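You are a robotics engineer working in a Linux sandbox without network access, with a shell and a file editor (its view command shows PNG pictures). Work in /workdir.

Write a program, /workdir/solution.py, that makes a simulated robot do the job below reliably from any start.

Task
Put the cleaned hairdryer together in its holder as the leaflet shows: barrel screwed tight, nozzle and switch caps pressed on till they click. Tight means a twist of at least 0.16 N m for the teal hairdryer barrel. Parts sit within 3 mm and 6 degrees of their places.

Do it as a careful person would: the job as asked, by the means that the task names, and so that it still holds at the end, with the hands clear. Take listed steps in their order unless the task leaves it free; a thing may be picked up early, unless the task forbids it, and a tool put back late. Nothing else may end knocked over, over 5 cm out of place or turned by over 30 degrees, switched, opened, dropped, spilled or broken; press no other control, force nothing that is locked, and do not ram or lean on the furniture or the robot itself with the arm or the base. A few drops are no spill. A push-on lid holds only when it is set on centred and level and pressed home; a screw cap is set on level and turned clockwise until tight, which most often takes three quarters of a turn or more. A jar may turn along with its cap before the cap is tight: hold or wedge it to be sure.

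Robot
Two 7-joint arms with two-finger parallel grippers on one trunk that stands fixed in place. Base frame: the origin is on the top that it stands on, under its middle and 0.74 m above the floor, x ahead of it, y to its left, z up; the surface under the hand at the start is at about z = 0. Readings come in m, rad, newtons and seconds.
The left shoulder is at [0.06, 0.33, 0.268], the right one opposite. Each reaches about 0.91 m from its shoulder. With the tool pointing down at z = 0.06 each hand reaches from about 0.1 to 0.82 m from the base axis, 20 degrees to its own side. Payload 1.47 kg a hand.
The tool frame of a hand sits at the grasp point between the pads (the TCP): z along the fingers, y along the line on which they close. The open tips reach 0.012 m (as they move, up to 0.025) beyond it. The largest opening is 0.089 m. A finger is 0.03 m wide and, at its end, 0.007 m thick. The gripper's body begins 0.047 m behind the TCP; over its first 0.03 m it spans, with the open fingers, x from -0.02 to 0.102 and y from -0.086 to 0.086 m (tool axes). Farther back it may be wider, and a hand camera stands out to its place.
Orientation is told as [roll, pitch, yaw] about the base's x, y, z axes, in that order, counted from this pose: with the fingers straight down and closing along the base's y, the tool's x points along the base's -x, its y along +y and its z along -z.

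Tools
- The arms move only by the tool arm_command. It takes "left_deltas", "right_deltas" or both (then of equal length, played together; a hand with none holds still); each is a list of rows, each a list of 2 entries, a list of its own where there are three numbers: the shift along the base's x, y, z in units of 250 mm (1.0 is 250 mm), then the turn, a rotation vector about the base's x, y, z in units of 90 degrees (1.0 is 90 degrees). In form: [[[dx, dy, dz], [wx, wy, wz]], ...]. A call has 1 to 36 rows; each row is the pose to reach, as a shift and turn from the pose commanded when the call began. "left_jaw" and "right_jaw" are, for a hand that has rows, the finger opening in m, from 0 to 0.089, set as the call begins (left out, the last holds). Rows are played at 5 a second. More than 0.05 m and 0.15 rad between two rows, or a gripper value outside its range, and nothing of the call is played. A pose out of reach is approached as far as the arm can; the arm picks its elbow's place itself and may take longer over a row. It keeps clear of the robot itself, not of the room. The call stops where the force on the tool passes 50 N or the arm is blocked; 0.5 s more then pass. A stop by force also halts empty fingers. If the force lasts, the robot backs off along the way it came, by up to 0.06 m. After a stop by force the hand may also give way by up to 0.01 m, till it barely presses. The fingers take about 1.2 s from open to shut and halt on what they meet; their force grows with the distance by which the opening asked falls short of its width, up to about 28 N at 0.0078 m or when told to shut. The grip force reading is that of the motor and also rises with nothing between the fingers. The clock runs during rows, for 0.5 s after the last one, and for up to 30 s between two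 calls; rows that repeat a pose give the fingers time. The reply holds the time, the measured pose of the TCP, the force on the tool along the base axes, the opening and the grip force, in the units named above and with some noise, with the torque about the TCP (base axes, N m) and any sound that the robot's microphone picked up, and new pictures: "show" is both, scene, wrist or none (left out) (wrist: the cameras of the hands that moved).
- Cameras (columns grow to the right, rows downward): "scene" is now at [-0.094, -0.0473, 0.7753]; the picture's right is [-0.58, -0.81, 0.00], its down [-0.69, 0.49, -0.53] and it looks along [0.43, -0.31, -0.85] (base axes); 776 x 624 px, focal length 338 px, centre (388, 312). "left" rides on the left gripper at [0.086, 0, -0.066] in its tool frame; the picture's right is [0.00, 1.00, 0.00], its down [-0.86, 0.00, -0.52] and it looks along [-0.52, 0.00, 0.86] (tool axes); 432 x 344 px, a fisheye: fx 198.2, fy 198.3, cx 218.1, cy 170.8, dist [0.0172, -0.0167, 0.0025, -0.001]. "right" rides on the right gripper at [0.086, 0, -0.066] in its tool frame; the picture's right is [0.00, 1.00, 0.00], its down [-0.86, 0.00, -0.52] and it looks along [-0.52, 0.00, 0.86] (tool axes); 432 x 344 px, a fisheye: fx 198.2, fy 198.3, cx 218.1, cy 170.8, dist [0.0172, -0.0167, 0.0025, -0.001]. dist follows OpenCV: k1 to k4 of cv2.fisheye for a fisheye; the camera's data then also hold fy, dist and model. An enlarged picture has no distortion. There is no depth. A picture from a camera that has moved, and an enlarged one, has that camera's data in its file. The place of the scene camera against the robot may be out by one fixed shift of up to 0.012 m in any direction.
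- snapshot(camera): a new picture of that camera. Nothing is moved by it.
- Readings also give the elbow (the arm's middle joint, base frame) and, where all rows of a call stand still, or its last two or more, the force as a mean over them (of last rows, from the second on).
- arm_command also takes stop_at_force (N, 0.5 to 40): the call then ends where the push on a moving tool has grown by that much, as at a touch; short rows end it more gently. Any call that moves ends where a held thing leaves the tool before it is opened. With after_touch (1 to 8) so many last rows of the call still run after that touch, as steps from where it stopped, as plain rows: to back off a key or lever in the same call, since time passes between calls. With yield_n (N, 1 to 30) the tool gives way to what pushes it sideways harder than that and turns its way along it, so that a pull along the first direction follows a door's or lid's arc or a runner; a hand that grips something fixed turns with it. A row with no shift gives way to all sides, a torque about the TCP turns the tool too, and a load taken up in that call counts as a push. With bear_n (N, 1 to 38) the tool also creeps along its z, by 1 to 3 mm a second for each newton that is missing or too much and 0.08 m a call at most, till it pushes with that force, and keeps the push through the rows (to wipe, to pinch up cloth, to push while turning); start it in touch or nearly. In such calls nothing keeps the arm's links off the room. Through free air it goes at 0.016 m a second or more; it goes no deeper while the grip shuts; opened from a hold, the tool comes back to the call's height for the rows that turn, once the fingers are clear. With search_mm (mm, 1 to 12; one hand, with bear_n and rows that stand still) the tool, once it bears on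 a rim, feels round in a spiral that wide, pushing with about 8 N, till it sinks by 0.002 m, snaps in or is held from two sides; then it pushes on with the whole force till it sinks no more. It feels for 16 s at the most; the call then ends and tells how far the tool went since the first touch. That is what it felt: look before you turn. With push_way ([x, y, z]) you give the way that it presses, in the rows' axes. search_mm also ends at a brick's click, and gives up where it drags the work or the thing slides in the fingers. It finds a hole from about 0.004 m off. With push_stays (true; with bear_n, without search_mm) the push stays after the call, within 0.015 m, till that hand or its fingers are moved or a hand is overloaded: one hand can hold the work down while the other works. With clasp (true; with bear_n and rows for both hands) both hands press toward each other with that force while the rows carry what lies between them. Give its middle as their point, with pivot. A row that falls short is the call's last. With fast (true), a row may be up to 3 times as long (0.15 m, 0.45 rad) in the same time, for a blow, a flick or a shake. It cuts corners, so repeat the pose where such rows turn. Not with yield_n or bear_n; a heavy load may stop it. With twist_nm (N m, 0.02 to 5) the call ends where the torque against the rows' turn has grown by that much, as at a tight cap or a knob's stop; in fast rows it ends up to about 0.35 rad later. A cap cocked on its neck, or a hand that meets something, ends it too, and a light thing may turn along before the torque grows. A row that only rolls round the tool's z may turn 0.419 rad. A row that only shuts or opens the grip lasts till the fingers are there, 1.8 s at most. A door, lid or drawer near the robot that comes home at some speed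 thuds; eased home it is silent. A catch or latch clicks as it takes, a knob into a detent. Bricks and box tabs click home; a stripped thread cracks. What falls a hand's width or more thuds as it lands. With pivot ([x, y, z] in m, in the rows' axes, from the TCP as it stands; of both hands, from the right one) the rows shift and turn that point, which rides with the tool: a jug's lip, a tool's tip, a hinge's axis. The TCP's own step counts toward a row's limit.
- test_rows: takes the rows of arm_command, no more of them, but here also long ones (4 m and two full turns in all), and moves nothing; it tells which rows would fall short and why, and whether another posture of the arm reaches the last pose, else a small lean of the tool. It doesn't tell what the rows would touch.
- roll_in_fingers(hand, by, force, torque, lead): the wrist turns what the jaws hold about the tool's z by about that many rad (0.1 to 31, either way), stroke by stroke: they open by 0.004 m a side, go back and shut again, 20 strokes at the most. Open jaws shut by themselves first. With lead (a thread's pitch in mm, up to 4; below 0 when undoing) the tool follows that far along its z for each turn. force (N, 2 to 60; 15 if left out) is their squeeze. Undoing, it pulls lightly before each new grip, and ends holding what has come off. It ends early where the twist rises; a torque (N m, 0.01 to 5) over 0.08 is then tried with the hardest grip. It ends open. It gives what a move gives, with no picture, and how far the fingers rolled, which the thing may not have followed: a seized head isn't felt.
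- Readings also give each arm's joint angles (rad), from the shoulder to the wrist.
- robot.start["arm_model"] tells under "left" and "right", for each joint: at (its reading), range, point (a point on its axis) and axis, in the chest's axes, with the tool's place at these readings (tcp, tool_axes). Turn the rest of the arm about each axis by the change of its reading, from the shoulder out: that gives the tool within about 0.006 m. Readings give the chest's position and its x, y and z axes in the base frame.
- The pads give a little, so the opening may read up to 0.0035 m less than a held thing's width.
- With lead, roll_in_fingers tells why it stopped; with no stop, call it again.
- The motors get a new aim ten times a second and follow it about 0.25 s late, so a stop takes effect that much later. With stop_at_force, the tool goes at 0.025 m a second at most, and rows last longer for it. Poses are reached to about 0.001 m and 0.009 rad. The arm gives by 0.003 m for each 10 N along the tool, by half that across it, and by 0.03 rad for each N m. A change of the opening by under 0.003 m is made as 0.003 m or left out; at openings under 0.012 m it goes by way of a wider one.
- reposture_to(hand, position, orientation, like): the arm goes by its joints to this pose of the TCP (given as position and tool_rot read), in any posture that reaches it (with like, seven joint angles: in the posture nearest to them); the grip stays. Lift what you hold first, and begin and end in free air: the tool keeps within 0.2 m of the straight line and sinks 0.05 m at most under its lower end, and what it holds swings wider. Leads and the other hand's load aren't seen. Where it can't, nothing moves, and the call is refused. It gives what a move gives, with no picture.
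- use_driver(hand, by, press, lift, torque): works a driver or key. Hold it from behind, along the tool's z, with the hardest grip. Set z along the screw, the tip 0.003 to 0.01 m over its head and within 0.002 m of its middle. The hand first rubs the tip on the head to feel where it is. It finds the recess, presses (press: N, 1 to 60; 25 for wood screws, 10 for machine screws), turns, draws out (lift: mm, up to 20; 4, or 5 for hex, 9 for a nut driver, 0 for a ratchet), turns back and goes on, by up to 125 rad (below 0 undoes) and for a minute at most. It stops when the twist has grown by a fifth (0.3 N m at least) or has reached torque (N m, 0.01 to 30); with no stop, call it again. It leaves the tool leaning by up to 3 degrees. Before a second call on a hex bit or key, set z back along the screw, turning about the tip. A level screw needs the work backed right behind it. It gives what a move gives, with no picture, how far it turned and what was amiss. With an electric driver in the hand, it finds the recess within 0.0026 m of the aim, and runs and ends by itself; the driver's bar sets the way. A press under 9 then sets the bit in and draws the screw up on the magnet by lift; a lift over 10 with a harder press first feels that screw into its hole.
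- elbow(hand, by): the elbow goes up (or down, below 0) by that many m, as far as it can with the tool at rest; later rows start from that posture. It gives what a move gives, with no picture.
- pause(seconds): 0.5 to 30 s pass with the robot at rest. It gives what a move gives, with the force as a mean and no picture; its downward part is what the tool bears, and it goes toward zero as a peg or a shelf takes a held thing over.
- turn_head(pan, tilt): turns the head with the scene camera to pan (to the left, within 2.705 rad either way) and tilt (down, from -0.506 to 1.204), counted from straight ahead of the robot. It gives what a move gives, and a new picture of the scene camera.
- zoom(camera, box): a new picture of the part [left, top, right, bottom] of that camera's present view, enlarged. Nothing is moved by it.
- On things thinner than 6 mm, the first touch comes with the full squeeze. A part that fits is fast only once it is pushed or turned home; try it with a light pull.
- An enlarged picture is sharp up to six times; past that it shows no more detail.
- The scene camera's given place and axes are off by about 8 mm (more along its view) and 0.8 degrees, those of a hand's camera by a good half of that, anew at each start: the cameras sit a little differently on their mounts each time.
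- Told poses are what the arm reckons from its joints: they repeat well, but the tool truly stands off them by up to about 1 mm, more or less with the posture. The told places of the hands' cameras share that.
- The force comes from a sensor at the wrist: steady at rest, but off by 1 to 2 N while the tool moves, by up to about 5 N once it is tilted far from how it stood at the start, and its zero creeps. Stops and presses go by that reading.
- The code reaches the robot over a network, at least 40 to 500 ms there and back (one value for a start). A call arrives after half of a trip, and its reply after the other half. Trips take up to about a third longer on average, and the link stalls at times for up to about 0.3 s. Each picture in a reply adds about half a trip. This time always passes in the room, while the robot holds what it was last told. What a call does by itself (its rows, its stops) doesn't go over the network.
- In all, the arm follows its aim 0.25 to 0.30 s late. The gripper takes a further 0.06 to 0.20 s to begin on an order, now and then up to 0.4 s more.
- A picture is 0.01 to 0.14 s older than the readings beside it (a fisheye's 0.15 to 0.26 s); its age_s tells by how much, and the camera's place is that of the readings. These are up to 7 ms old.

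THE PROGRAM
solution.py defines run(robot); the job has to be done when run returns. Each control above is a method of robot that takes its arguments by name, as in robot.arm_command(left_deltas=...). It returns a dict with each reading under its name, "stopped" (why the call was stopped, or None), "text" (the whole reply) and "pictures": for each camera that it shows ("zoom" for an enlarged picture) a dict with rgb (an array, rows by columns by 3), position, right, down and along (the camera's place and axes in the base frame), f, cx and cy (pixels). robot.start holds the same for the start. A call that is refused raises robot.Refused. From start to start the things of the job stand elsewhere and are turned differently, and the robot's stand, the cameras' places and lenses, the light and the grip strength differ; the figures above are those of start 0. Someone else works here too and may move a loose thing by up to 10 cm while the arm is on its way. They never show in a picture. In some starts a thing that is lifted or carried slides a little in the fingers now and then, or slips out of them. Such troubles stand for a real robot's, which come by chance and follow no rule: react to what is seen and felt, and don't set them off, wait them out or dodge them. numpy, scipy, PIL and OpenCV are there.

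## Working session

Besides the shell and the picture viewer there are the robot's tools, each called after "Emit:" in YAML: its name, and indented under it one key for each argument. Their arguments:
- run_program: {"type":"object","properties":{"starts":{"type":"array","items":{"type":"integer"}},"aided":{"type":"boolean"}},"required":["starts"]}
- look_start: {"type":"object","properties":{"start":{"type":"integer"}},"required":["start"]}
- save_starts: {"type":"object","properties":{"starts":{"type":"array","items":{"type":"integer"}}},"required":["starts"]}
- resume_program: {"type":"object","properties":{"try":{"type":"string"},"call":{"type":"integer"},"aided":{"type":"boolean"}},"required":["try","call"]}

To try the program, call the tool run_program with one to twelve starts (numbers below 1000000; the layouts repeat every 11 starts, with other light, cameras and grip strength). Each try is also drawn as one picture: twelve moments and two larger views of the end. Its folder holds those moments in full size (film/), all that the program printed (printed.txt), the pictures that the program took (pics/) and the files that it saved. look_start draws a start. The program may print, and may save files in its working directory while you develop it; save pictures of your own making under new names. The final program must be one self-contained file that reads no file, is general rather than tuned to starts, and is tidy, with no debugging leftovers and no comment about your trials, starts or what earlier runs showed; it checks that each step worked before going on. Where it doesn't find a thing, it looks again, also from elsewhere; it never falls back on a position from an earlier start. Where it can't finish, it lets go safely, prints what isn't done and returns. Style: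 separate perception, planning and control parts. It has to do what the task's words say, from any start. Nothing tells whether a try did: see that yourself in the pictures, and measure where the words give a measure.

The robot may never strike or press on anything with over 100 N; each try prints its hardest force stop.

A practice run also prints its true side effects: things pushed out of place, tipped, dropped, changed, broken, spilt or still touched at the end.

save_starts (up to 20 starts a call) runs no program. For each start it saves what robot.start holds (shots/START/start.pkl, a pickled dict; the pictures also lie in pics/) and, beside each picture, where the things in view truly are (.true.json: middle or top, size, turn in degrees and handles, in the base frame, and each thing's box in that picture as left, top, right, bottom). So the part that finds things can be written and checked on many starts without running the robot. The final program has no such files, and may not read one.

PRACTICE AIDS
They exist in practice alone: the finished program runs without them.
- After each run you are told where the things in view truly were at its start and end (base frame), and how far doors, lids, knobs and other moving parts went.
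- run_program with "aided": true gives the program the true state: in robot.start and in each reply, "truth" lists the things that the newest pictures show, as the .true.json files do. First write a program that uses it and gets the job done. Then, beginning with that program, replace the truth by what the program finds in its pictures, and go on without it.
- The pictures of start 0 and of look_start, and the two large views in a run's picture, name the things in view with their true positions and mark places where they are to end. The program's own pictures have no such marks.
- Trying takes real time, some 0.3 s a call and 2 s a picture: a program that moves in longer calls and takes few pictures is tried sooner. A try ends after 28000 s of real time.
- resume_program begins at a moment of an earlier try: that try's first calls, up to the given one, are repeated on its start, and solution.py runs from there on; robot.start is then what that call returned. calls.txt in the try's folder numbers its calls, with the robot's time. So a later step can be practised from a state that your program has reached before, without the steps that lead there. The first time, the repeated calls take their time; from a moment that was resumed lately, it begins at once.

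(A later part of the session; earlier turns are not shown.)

Emit:
run_program:
  starts: [18,31,33,35,36,37]
  aided: true

```text
start 18: the program ran to its end; ended at 847 s after 516 calls; force stops 0; side effects: none; picture: runs/027_start18/film.png
truly, at the start (base frame, m): teal hairdryer housing middle [0.173, -0.171, 0.027], turned -169.0 degrees; white lint filter middle [0.409, -0.142, 0.011], turned -59.0 degrees; hairdryer fan motor middle [0.207, -0.28, 0.033], turned 138.0 degrees; copper heater coil middle [0.319, -0.176, 0.034], turned -39.0 degrees; beige mica sleeve middle [0.336, -0.554, 0.046], turned 162.0 degrees; steel front grille middle [0.433, -0.306, 0.008], turned -29.0 degrees; teal hairdryer barrel middle [0.203, -0.567, 0.028], turned 91.0 degrees; black hairdryer nozzle middle [0.242, -0.477, 0.031], turned 95.0 degrees; red switch cap middle [0.424, -0.217, 0.007], turned 106.0 degrees; blue switch cap middle [0.403, -0.037, 0.007], turned -102.0 degrees; pink gift box lid flap middle [0.315, 0.023, 0.002], turned to 0.0 degrees (shut 90.0, open 0.0); leaflet middle [0.587, -0.29, 0.133], turned -91.0 degrees; pink gift box left lid wing middle [0.421, 0.121, 0.002], turned to 0.0 degrees (shut 90.0, open 0.0); pink gift box lid middle [0.315, 0.124, 0.002], turned to 0.0 degrees (shut 90.0, open 0.0); pink gift box left back ear middle [0.431, 0.231, 0.002], turned to 0.0 degrees (shut 90.0, open 0.0); empty tissue box middle [0.71, -0.3, 0.441], turned 94.0 degrees
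truly, at the end (base frame, m): teal hairdryer housing middle [0.335, -0.35, 0.039], turned -90.0 degrees; white lint filter middle [0.335, -0.289, 0.026], turned -59.0 degrees; hairdryer fan motor middle [0.335, -0.289, 0.053], turned 135.0 degrees; copper heater coil middle [0.334, -0.289, 0.106], turned -31.0 degrees; beige mica sleeve middle [0.335, -0.288, 0.095], turned -142.0 degrees; steel front grille middle [0.433, -0.306, 0.008], turned -29.0 degrees; teal hairdryer barrel middle [0.463, -0.447, 0.029], turned 37.0 degrees; black hairdryer nozzle middle [0.242, -0.477, 0.031], turned 95.0 degrees; red switch cap middle [0.424, -0.217, 0.007], turned 106.0 degrees; blue switch cap middle [0.403, -0.037, 0.007], turned -102.0 degrees; pink gift box inner wall middle [0.315, 0.508, 0.002], turned to -0.0 degrees (shut 90.0, open 0.0); pink gift box wall top middle [0.315, 0.481, 0.002], turned to -0.0 degrees (shut 90.0, open 0.0); pink gift box front wall middle [0.315, 0.453, 0.002], turned to -0.0 degrees (shut 90.0, open 0.0); pink gift box right side middle [0.199, 0.342, 0.002], turned to 0.0 degrees (shut 90.0, open 0.0); pink gift box middle [0.315, 0.342, 0.002], turned -180.0 degrees; pink gift box left front ear middle [0.431, 0.454, 0.002], turned to -0.0 degrees (shut 90.0, open 0.0)
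truly, parts that move: pink gift box lid flap turns from 90 (shut) to 0 (open) degrees: 0 at the start, 0 to 0 on the way, 0 at the end; pink gift box left lid wing turns from 90 (shut) to 0 (open) degrees: 0 at the start, 0 to 0 on the way, 0 at the end; pink gift box lid turns from 90 (shut) to 0 (open) degrees: 0 at the start, 0 to 0 on the way, 0 at the end; pink gift box left back ear turns from 90 (shut) to 0 (open) degrees: 0 at the start, 0 to 0 on the way, 0 at the end; pink gift box inner wall turns from 90 (shut) to 0 (open) degrees: -0 at the start, -0 to -0 on the way, -0 at the end; pink gift box wall top turns from 90 (shut) to 0 (open) degrees: -0 at the start, -0 to -0 on the way, -0 at the end; pink gift box front wall turns from 90 (shut) to 0 (open) degrees: -0 at the start, -0 to -0 on the way, -0 at the end; pink gift box right side turns from 90 (shut) to 0 (open) degrees: 0 at the start, 0 to 0 on the way, 0 at the end
Setback: the part has slipped out of the fingers.
Setback: the barrel can't be taken hold of where it is.
Setback: the barrel can't be taken hold of where it is.
Setback: the barrel can't be taken hold of where it is.
Setback: the barrel can't be taken hold of where it is.
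Setback: the barrel can't be taken hold of where it is.
Setback: the barrel can't be taken hold of where it is.
Setback: the barrel can't be taken hold of where it is.
Setback: the barrel can't be taken hold of where it is.
Stopped: the barrel did not get into its place in 12 moves.
Not done: barrel, grille, nozzle, red cap, blue cap.
cpu 150 s, calls 516

start 31: the program ran to its end; ended at 922 s after 449 calls; force stops 0; side effects: none; picture: runs/027_start31/film.png
truly, at the start (base frame, m): teal hairdryer housing middle [0.183, -0.619, 0.027], turned -85.0 degrees; white lint filter middle [0.137, -0.431, 0.011], turned 72.0 degrees; hairdryer fan motor middle [0.203, -0.24, 0.033], turned 45.0 degrees; copper heater coil middle [0.379, -0.282, 0.034], turned 129.0 degrees; beige mica sleeve middle [0.029, -0.565, 0.046], turned 37.0 degrees; steel front grille middle [0.245, -0.33, 0.008], turned -133.0 degrees; teal hairdryer barrel middle [0.218, -0.793, 0.028], turned 147.0 degrees; black hairdryer nozzle middle [0.368, -0.73, 0.031], turned 97.0 degrees; red switch cap middle [0.081, -0.157, 0.007], turned 118.0 degrees; blue switch cap middle [0.394, -0.45, 0.007], turned 89.0 degrees; desk bell middle [0.65, -0.1, 0.428], turned 90.0 degrees; pink gift box left lid wing middle [0.371, -0.029, 0.002], turned to 0.0 degrees (shut 90.0, open 0.0); pink gift box lid middle [0.265, -0.026, 0.002], turned to 0.0 degrees (shut 90.0, open 0.0); pink gift box lid flap middle [0.265, -0.127, 0.002], turned to 0.0 degrees (shut 90.0, open 0.0); pink gift box left back ear middle [0.381, 0.081, 0.002], turned to 0.0 degrees (shut 90.0, open 0.0); pink gift box back wall middle [0.265, 0.08, 0.002], turned to -0.0 degrees (shut 90.0, open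 0.0)
truly, at the end (base frame, m): teal hairdryer housing middle [0.286, -0.501, 0.039], turned -90.0 degrees; white lint filter middle [0.287, -0.439, 0.026], turned 86.0 degrees; hairdryer fan motor middle [0.286, -0.439, 0.053], turned -14.0 degrees; copper heater coil middle [0.286, -0.44, 0.106], turned 90.0 degrees; steel front grille middle [0.285, -0.439, 0.162], turned 138.0 degrees; teal hairdryer barrel middle [0.286, -0.44, 0.109], turned 139.0 degrees; black hairdryer nozzle middle [0.286, -0.44, 0.177], turned 91.0 degrees; red switch cap middle [0.286, -0.502, 0.05], turned 29.0 degrees; blue switch cap middle [0.286, -0.538, 0.05], turned 149.0 degrees; pink gift box inner wall middle [0.265, 0.358, 0.002], turned to -0.0 degrees (shut 90.0, open 0.0); pink gift box wall top middle [0.265, 0.331, 0.002], turned to -0.0 degrees (shut 90.0, open 0.0); pink gift box right front ear middle [0.149, 0.304, 0.002], turned to -0.0 degrees (shut 90.0, open 0.0)
truly, parts that move: pink gift box left lid wing turns from 90 (shut) to 0 (open) degrees: 0 at the start, 0 to 0 on the way, 0 at the end; pink gift box lid turns from 90 (shut) to 0 (open) degrees: 0 at the start, 0 to 0 on the way, 0 at the end; pink gift box lid flap turns from 90 (shut) to 0 (open) degrees: 0 at the start, 0 to 0 on the way, 0 at the end; pink gift box left back ear turns from 90 (shut) to 0 (open) degrees: 0 at the start, 0 to 0 on the way, 0 at the end; pink gift box back wall turns from 90 (shut) to 0 (open) degrees: -0 at the start, -0 to -0 on the way, -0 at the end; pink gift box inner wall turns from 90 (shut) to 0 (open) degrees: -0 at the start, -0 to -0 on the way, -0 at the end; pink gift box wall top turns from 90 (shut) to 0 (open) degrees: -0 at the start, -0 to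 -0 on the way, -0 at the end; pink gift box right front ear turns from 90 (shut) to 0 (open) degrees: -0 at the start, -0 to -0 on the way, -0 at the end
The barrel has slid by 13.7 mm and 14 degrees in the fingers.
Setback: moved from its place: barrel.
The hairdryer is put together.
cpu 91 s, calls 449

start 33: the program ran to its end; ended at 860 s after 488 calls; force stops 0; side effects: none; picture: runs/027_start33/film.png
truly, at the start (base frame, m): teal hairdryer housing middle [0.176, -0.325, 0.027], turned -98.0 degrees; white lint filter middle [0.18, -0.168, 0.011], turned 49.0 degrees; hairdryer fan motor middle [0.345, -0.118, 0.033], turned -163.0 degrees; copper heater coil middle [0.453, -0.355, 0.034], turned -171.0 degrees; beige mica sleeve middle [0.411, -0.547, 0.046], turned -21.0 degrees; steel front grille middle [0.427, -0.431, 0.008], turned 95.0 degrees; teal hairdryer barrel middle [0.274, -0.56, 0.028], turned -47.0 degrees; black hairdryer nozzle middle [0.142, -0.588, 0.031], turned 167.0 degrees; red switch cap middle [0.255, -0.193, 0.007], turned 127.0 degrees; blue switch cap middle [0.084, -0.427, 0.007], turned 148.0 degrees; pink gift box lid flap middle [0.315, 0.023, 0.002], turned to 0.0 degrees (shut 90.0, open 0.0); pink gift box left lid wing middle [0.421, 0.121, 0.002], turned to 0.0 degrees (shut 90.0, open 0.0); pink gift box lid middle [0.315, 0.124, 0.002], turned to 0.0 degrees (shut 90.0, open 0.0); leaflet middle [0.592, -0.32, 0.133], turned -90.0 degrees; pink gift box right lid wing middle [0.209, 0.121, 0.002], turned to 0.0 degrees (shut 90.0, open 0.0); empty tissue box middle [0.71, -0.3, 0.441], turned 94.0 degrees
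truly, at the end (base frame, m): teal hairdryer housing middle [0.336, -0.352, 0.039], turned -90.0 degrees; white lint filter middle [0.336, -0.291, 0.026], turned 8.0 degrees; hairdryer fan motor middle [0.336, -0.291, 0.053], turned -176.0 degrees; copper heater coil middle [0.336, -0.291, 0.106], turned -91.0 degrees; beige mica sleeve middle [0.336, -0.291, 0.095], turned 24.0 degrees; steel front grille middle [0.336, -0.291, 0.162], turned 125.0 degrees; teal hairdryer barrel middle [0.336, -0.291, 0.109], turned -127.0 degrees; black hairdryer nozzle middle [0.336, -0.291, 0.177], turned -96.0 degrees; red switch cap middle [0.336, -0.353, 0.05], turned 67.0 degrees; blue switch cap middle [0.336, -0.389, 0.05], turned -152.0 degrees; pink gift box right front ear middle [0.199, 0.454, 0.002], turned to -0.0 degrees (shut 90.0, open 0.0); pink gift box inner wall middle [0.315, 0.508, 0.002], turned to -0.0 degrees (shut 90.0, open 0.0); pink gift box wall top middle [0.315, 0.481, 0.002], turned to -0.0 degrees (shut 90.0, open 0.0); pink gift box front wall middle [0.315, 0.453, 0.002], turned to -0.0 degrees (shut 90.0, open 0.0); pink gift box right side middle [0.199, 0.342, 0.002], turned to 0.0 degrees (shut 90.0, open 0.0); pink gift box middle [0.315, 0.342, 0.002], turned -180.0 degrees
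truly, parts that move: pink gift box lid flap turns from 90 (shut) to 0 (open) degrees: 0 at the start, 0 to 0 on the way, 0 at the end; pink gift box left lid wing turns from 90 (shut) to 0 (open) degrees: 0 at the start, 0 to 0 on the way, 0 at the end; pink gift box lid turns from 90 (shut) to 0 (open) degrees: 0 at the start, 0 to 0 on the way, 0 at the end; pink gift box right lid wing turns from 90 (shut) to 0 (open) degrees: 0 at the start, 0 to 0 on the way, 0 at the end; pink gift box right front ear turns from 90 (shut) to 0 (open) degrees: -0 at the start, -0 to -0 on the way, -0 at the end; pink gift box inner wall turns from 90 (shut) to 0 (open) degrees: -0 at the start, -0 to -0 on the way, -0 at the end; pink gift box wall top turns from 90 (shut) to 0 (open) degrees: -0 at the start, -0 to -0 on the way, -0 at the end; pink gift box front wall turns from 90 (shut) to 0 (open) degrees: -0 at the start, -0 to -0 on the way, -0 at the end
The motor has slid by 5.6 mm and 0 degrees in the fingers.
The hairdryer is put together.
cpu 102 s, calls 488

start 35: the program ran to its end; ended at 817 s after 477 calls; force stops 0; side effects: none; picture: runs/027_start35/film.png
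truly, at the start (base frame, m): teal hairdryer housing middle [0.138, -0.192, 0.027], turned 156.0 degrees; white lint filter middle [0.416, -0.086, 0.011], turned 64.0 degrees; hairdryer fan motor middle [0.201, -0.063, 0.033], turned -71.0 degrees; copper heater coil middle [0.43, 0.015, 0.034], turned -116.0 degrees; beige mica sleeve middle [0.377, -0.494, 0.046], turned 55.0 degrees; steel front grille middle [0.428, -0.354, 0.008], turned -32.0 degrees; teal hairdryer barrel middle [0.29, -0.461, 0.053], turned -103.0 degrees; black hairdryer nozzle middle [0.224, -0.35, 0.031], turned 174.0 degrees; red switch cap middle [0.16, 0.061, 0.007], turned 63.0 degrees; blue switch cap middle [0.278, -0.043, 0.007], turned -51.0 degrees; desk bell middle [0.7, 0.15, 0.428], turned 90.0 degrees; leaflet middle [0.592, -0.22, 0.133], turned -90.0 degrees; empty tissue box middle [0.71, -0.2, 0.441], turned 94.0 degrees; pink gift box lid flap middle [0.315, 0.123, 0.002], turned to 0.0 degrees (shut 90.0, open 0.0); pink gift box left lid wing middle [0.421, 0.221, 0.002], turned to 0.0 degrees (shut 90.0, open 0.0); pink gift box lid middle [0.315, 0.224, 0.002], turned to 0.0 degrees (shut 90.0, open 0.0)
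truly, at the end (base frame, m): teal hairdryer housing middle [0.336, -0.251, 0.039], turned -90.0 degrees; white lint filter middle [0.336, -0.189, 0.026], turned 33.0 degrees; hairdryer fan motor middle [0.336, -0.19, 0.053], turned -102.0 degrees; copper heater coil middle [0.335, -0.19, 0.106], turned -151.0 degrees; beige mica sleeve middle [0.334, -0.19, 0.095], turned 109.0 degrees; steel front grille middle [0.337, -0.19, 0.162], turned 45.0 degrees; teal hairdryer barrel middle [0.336, -0.19, 0.109], turned 117.0 degrees; black hairdryer nozzle middle [0.335, -0.189, 0.177], turned -90.0 degrees; red switch cap middle [0.336, -0.252, 0.05], turned 48.0 degrees; blue switch cap middle [0.336, -0.288, 0.05], turned -156.0 degrees; pink gift box right side middle [0.199, 0.442, 0.002], turned to 0.0 degrees (shut 90.0, open 0.0); pink gift box wall top middle [0.315, 0.581, 0.002], turned to -0.0 degrees (shut 90.0, open 0.0); pink gift box inner wall middle [0.315, 0.608, 0.002], turned to -0.0 degrees (shut 90.0, open 0.0); pink gift box front wall middle [0.315, 0.553, 0.002], turned to -0.0 degrees (shut 90.0, open 0.0); pink gift box middle [0.315, 0.442, 0.002], turned -180.0 degrees; pink gift box right back ear middle [0.199, 0.331, 0.002], turned to 0.0 degrees (shut 90.0, open 0.0)
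truly, parts that move: pink gift box lid flap turns from 90 (shut) to 0 (open) degrees: 0 at the start, 0 to 0 on the way, 0 at the end; pink gift box left lid wing turns from 90 (shut) to 0 (open) degrees: 0 at the start, 0 to 0 on the way, 0 at the end; pink gift box lid turns from 90 (shut) to 0 (open) degrees: 0 at the start, 0 to 0 on the way, 0 at the end; pink gift box right side turns from 90 (shut) to 0 (open) degrees: 0 at the start, 0 to 0 on the way, 0 at the end; pink gift box wall top turns from 90 (shut) to 0 (open) degrees: -0 at the start, -0 to -0 on the way, -0 at the end; pink gift box inner wall turns from 90 (shut) to 0 (open) degrees: -0 at the start, -0 to -0 on the way, -0 at the end; pink gift box front wall turns from 90 (shut) to 0 (open) degrees: -0 at the start, -0 to -0 on the way, -0 at the end; pink gift box right back ear turns from 90 (shut) to 0 (open) degrees: 0 at the start, 0 to 0 on the way, 0 at the end
Setback: the part has slipped out of the fingers.
The hairdryer is put together.
cpu 92 s, calls 477

start 36: the program ran to its end; ended at 888 s after 507 calls; force stops 0; side effects: none; picture: runs/027_start36/film.png
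truly, at the start (base frame, m): teal hairdryer housing middle [0.217, -0.373, 0.027], turned -88.0 degrees; white lint filter middle [0.252, -0.11, 0.011], turned -8.0 degrees; hairdryer fan motor middle [0.42, -0.255, 0.033], turned 130.0 degrees; copper heater coil middle [0.331, -0.216, 0.034], turned 13.0 degrees; beige mica sleeve middle [0.39, -0.631, 0.046], turned -179.0 degrees; steel front grille middle [0.429, -0.338, 0.008], turned -158.0 degrees; teal hairdryer barrel middle [0.246, -0.638, 0.028], turned -145.0 degrees; black hairdryer nozzle middle [0.079, -0.449, 0.031], turned -129.0 degrees; red switch cap middle [0.157, -0.224, 0.007], turned -13.0 degrees; blue switch cap middle [0.271, -0.2, 0.007], turned 26.0 degrees; desk bell middle [0.7, 0.0, 0.428], turned 90.0 degrees; pink gift box lid flap middle [0.315, -0.027, 0.002], turned to 0.0 degrees (shut 90.0, open 0.0); desk bell button middle [0.7, 0.0, 0.463], slid to -0.0 (shut 0.0, open 0.006); pink gift box left lid wing middle [0.421, 0.071, 0.002], turned to 0.0 degrees (shut 90.0, open 0.0); pink gift box lid middle [0.315, 0.074, 0.002], turned to 0.0 degrees (shut 90.0, open 0.0); pink gift box right lid wing middle [0.209, 0.071, 0.002], turned to 0.0 degrees (shut 90.0, open 0.0)
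truly, at the end (base frame, m): teal hairdryer housing middle [0.336, -0.402, 0.039], turned -90.0 degrees; white lint filter middle [0.336, -0.34, 0.026], turned -54.0 degrees; hairdryer fan motor middle [0.337, -0.34, 0.053], turned 129.0 degrees; copper heater coil middle [0.337, -0.34, 0.106], turned -32.0 degrees; beige mica sleeve middle [0.337, -0.339, 0.095], turned -136.0 degrees; steel front grille middle [0.336, -0.341, 0.162], turned -157.0 degrees; teal hairdryer barrel middle [0.336, -0.341, 0.109], turned 13.0 degrees; black hairdryer nozzle middle [0.336, -0.341, 0.178], turned -90.0 degrees; red switch cap middle [0.336, -0.403, 0.05], turned -88.0 degrees; blue switch cap middle [0.336, -0.439, 0.05], turned -20.0 degrees; pink gift box right front ear middle [0.199, 0.404, 0.002], turned to -0.0 degrees (shut 90.0, open 0.0); pink gift box inner wall middle [0.315, 0.458, 0.002], turned to -0.0 degrees (shut 90.0, open 0.0); pink gift box wall top middle [0.315, 0.431, 0.002], turned to -0.0 degrees (shut 90.0, open 0.0); pink gift box front wall middle [0.315, 0.403, 0.002], turned to -0.0 degrees (shut 90.0, open 0.0); pink gift box right side middle [0.199, 0.292, 0.002], turned to 0.0 degrees (shut 90.0, open 0.0)
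truly, parts that move: pink gift box lid flap turns from 90 (shut) to 0 (open) degrees: 0 at the start, 0 to 0 on the way, 0 at the end; desk bell button slides from 0 (shut) to 6 (open) mm: -0 at the start, -0 to -0 on the way, -0 at the end; pink gift box left lid wing turns from 90 (shut) to 0 (open) degrees: 0 at the start, 0 to 0 on the way, 0 at the end; pink gift box lid turns from 90 (shut) to 0 (open) degrees: 0 at the start, 0 to 0 on the way, 0 at the end; pink gift box right lid wing turns from 90 (shut) to 0 (open) degrees: 0 at the start, 0 to 0 on the way, 0 at the end; pink gift box right front ear turns from 90 (shut) to 0 (open) degrees: -0 at the start, -0 to -0 on the way, -0 at the end; pink gift box inner wall turns from 90 (shut) to 0 (open) degrees: -0 at the start, -0 to -0 on the way, -0 at the end; pink gift box wall top turns from 90 (shut) to 0 (open) degrees: -0 at the start, -0 to -0 on the way, -0 at the end
Setback: the part has slipped out of the fingers.
The barrel has slid by 11.7 mm and 14 degrees in the fingers.
The barrel has caught 3.3 mm too high.
The hairdryer is put together.
cpu 99 s, calls 507

start 37: the program ran to its end; ended at 946 s after 510 calls; force stops 0; side effects: none; picture: runs/027_start37/film.png
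truly, at the start (base frame, m): teal hairdryer housing middle [0.143, -0.129, 0.027], turned 65.0 degrees; white lint filter middle [0.207, -0.344, 0.011], turned 46.0 degrees; hairdryer fan motor middle [0.301, -0.159, 0.033], turned -18.0 degrees; copper heater coil middle [0.414, -0.052, 0.034], turned -32.0 degrees; beige mica sleeve middle [0.436, -0.597, 0.046], turned 105.0 degrees; steel front grille middle [0.204, -0.427, 0.008], turned -172.0 degrees; teal hairdryer barrel middle [0.445, -0.214, 0.029], turned 78.0 degrees; black hairdryer nozzle middle [0.346, -0.535, 0.031], turned -60.0 degrees; red switch cap middle [0.356, -0.038, 0.007], turned -63.0 degrees; blue switch cap middle [0.405, -0.155, 0.007], turned 178.0 degrees; pink gift box lid flap middle [0.315, 0.023, 0.002], turned to 0.0 degrees (shut 90.0, open 0.0); pink gift box left lid wing middle [0.421, 0.121, 0.002], turned to 0.0 degrees (shut 90.0, open 0.0); pink gift box lid middle [0.315, 0.124, 0.002], turned to 0.0 degrees (shut 90.0, open 0.0); desk bell middle [0.7, 0.05, 0.428], turned 90.0 degrees; leaflet middle [0.592, -0.32, 0.133], turned -90.0 degrees; desk bell button middle [0.7, 0.05, 0.463], slid to -0.0 (shut 0.0, open 0.006)
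truly, at the end (base frame, m): teal hairdryer housing middle [0.336, -0.351, 0.039], turned -90.0 degrees; white lint filter middle [0.337, -0.29, 0.026], turned 107.0 degrees; hairdryer fan motor middle [0.337, -0.29, 0.053], turned -32.0 degrees; copper heater coil middle [0.337, -0.29, 0.106], turned -29.0 degrees; beige mica sleeve middle [0.337, -0.29, 0.095], turned 150.0 degrees; teal hairdryer barrel middle [0.336, -0.29, 0.109], turned 75.0 degrees; black hairdryer nozzle middle [0.336, -0.29, 0.177], turned -89.0 degrees; red switch cap middle [0.336, -0.352, 0.05], turned -48.0 degrees; blue switch cap middle [0.336, -0.388, 0.05], turned 58.0 degrees; pink gift box inner wall middle [0.315, 0.508, 0.002], turned to -0.0 degrees (shut 90.0, open 0.0); pink gift box wall top middle [0.315, 0.481, 0.002], turned to -0.0 degrees (shut 90.0, open 0.0); pink gift box front wall middle [0.315, 0.453, 0.002], turned to -0.0 degrees (shut 90.0, open 0.0); pink gift box right side middle [0.199, 0.342, 0.002], turned to 0.0 degrees (shut 90.0, open 0.0); pink gift box middle [0.315, 0.342, 0.002], turned -180.0 degrees; pink gift box left front ear middle [0.431, 0.454, 0.002], turned to -0.0 degrees (shut 90.0, open 0.0)
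truly, parts that move: pink gift box lid flap turns from 90 (shut) to 0 (open) degrees: 0 at the start, 0 to 0 on the way, 0 at the end; pink gift box left lid wing turns from 90 (shut) to 0 (open) degrees: 0 at the start, 0 to 0 on the way, 0 at the end; pink gift box lid turns from 90 (shut) to 0 (open) degrees: 0 at the start, 0 to 0 on the way, 0 at the end; desk bell button slides from 0 (shut) to 6 (open) mm: -0 at the start, -0 to -0 on the way, -0 at the end; pink gift box right front ear turns from 90 (shut) to 0 (open) degrees: -0 at the start, -0 to -0 on the way, -0 at the end; pink gift box inner wall turns from 90 (shut) to 0 (open) degrees: -0 at the start, -0 to -0 on the way, -0 at the end; pink gift box wall top turns from 90 (shut) to 0 (open) degrees: -0 at the start, -0 to -0 on the way, -0 at the end; pink gift box front wall turns from 90 (shut) to 0 (open) degrees: -0 at the start, -0 to -0 on the way, -0 at the end
Setback: the housing is not where it was.
The housing has slid by 2.0 mm and 0 degrees in the fingers.
The sleeve has caught 39.0 mm too high.
The barrel has caught 3.0 mm too high.
The hairdryer is put together.
cpu 104 s, calls 510
```

```bash
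cd /workdir && ls && wc -l src/*.py && ls runs | tail -20
```

```text
__pycache__
dev
pics
runs
shots
solution.py
src
src_022
src_025
start0
  111 src/a_base.py
  278 src/b_shapes.py
  420 src/c_vision.py
  119 src/d_scene.py
  367 src/e_plan.py
  158 src/f_arm.py
  130 src/g_scout.py
  155 src/h_hand.py
  111 src/i_job.py
 1849 total
023_start13
023_start14
024_start12
024_start14
024_start15
024_start16
025_start13
025_start23
026_start16
026_start17
026_start18
026_start19
026_start21
026_start31
027_start18
027_start31
027_start33
027_start35
027_start36
027_start37
```

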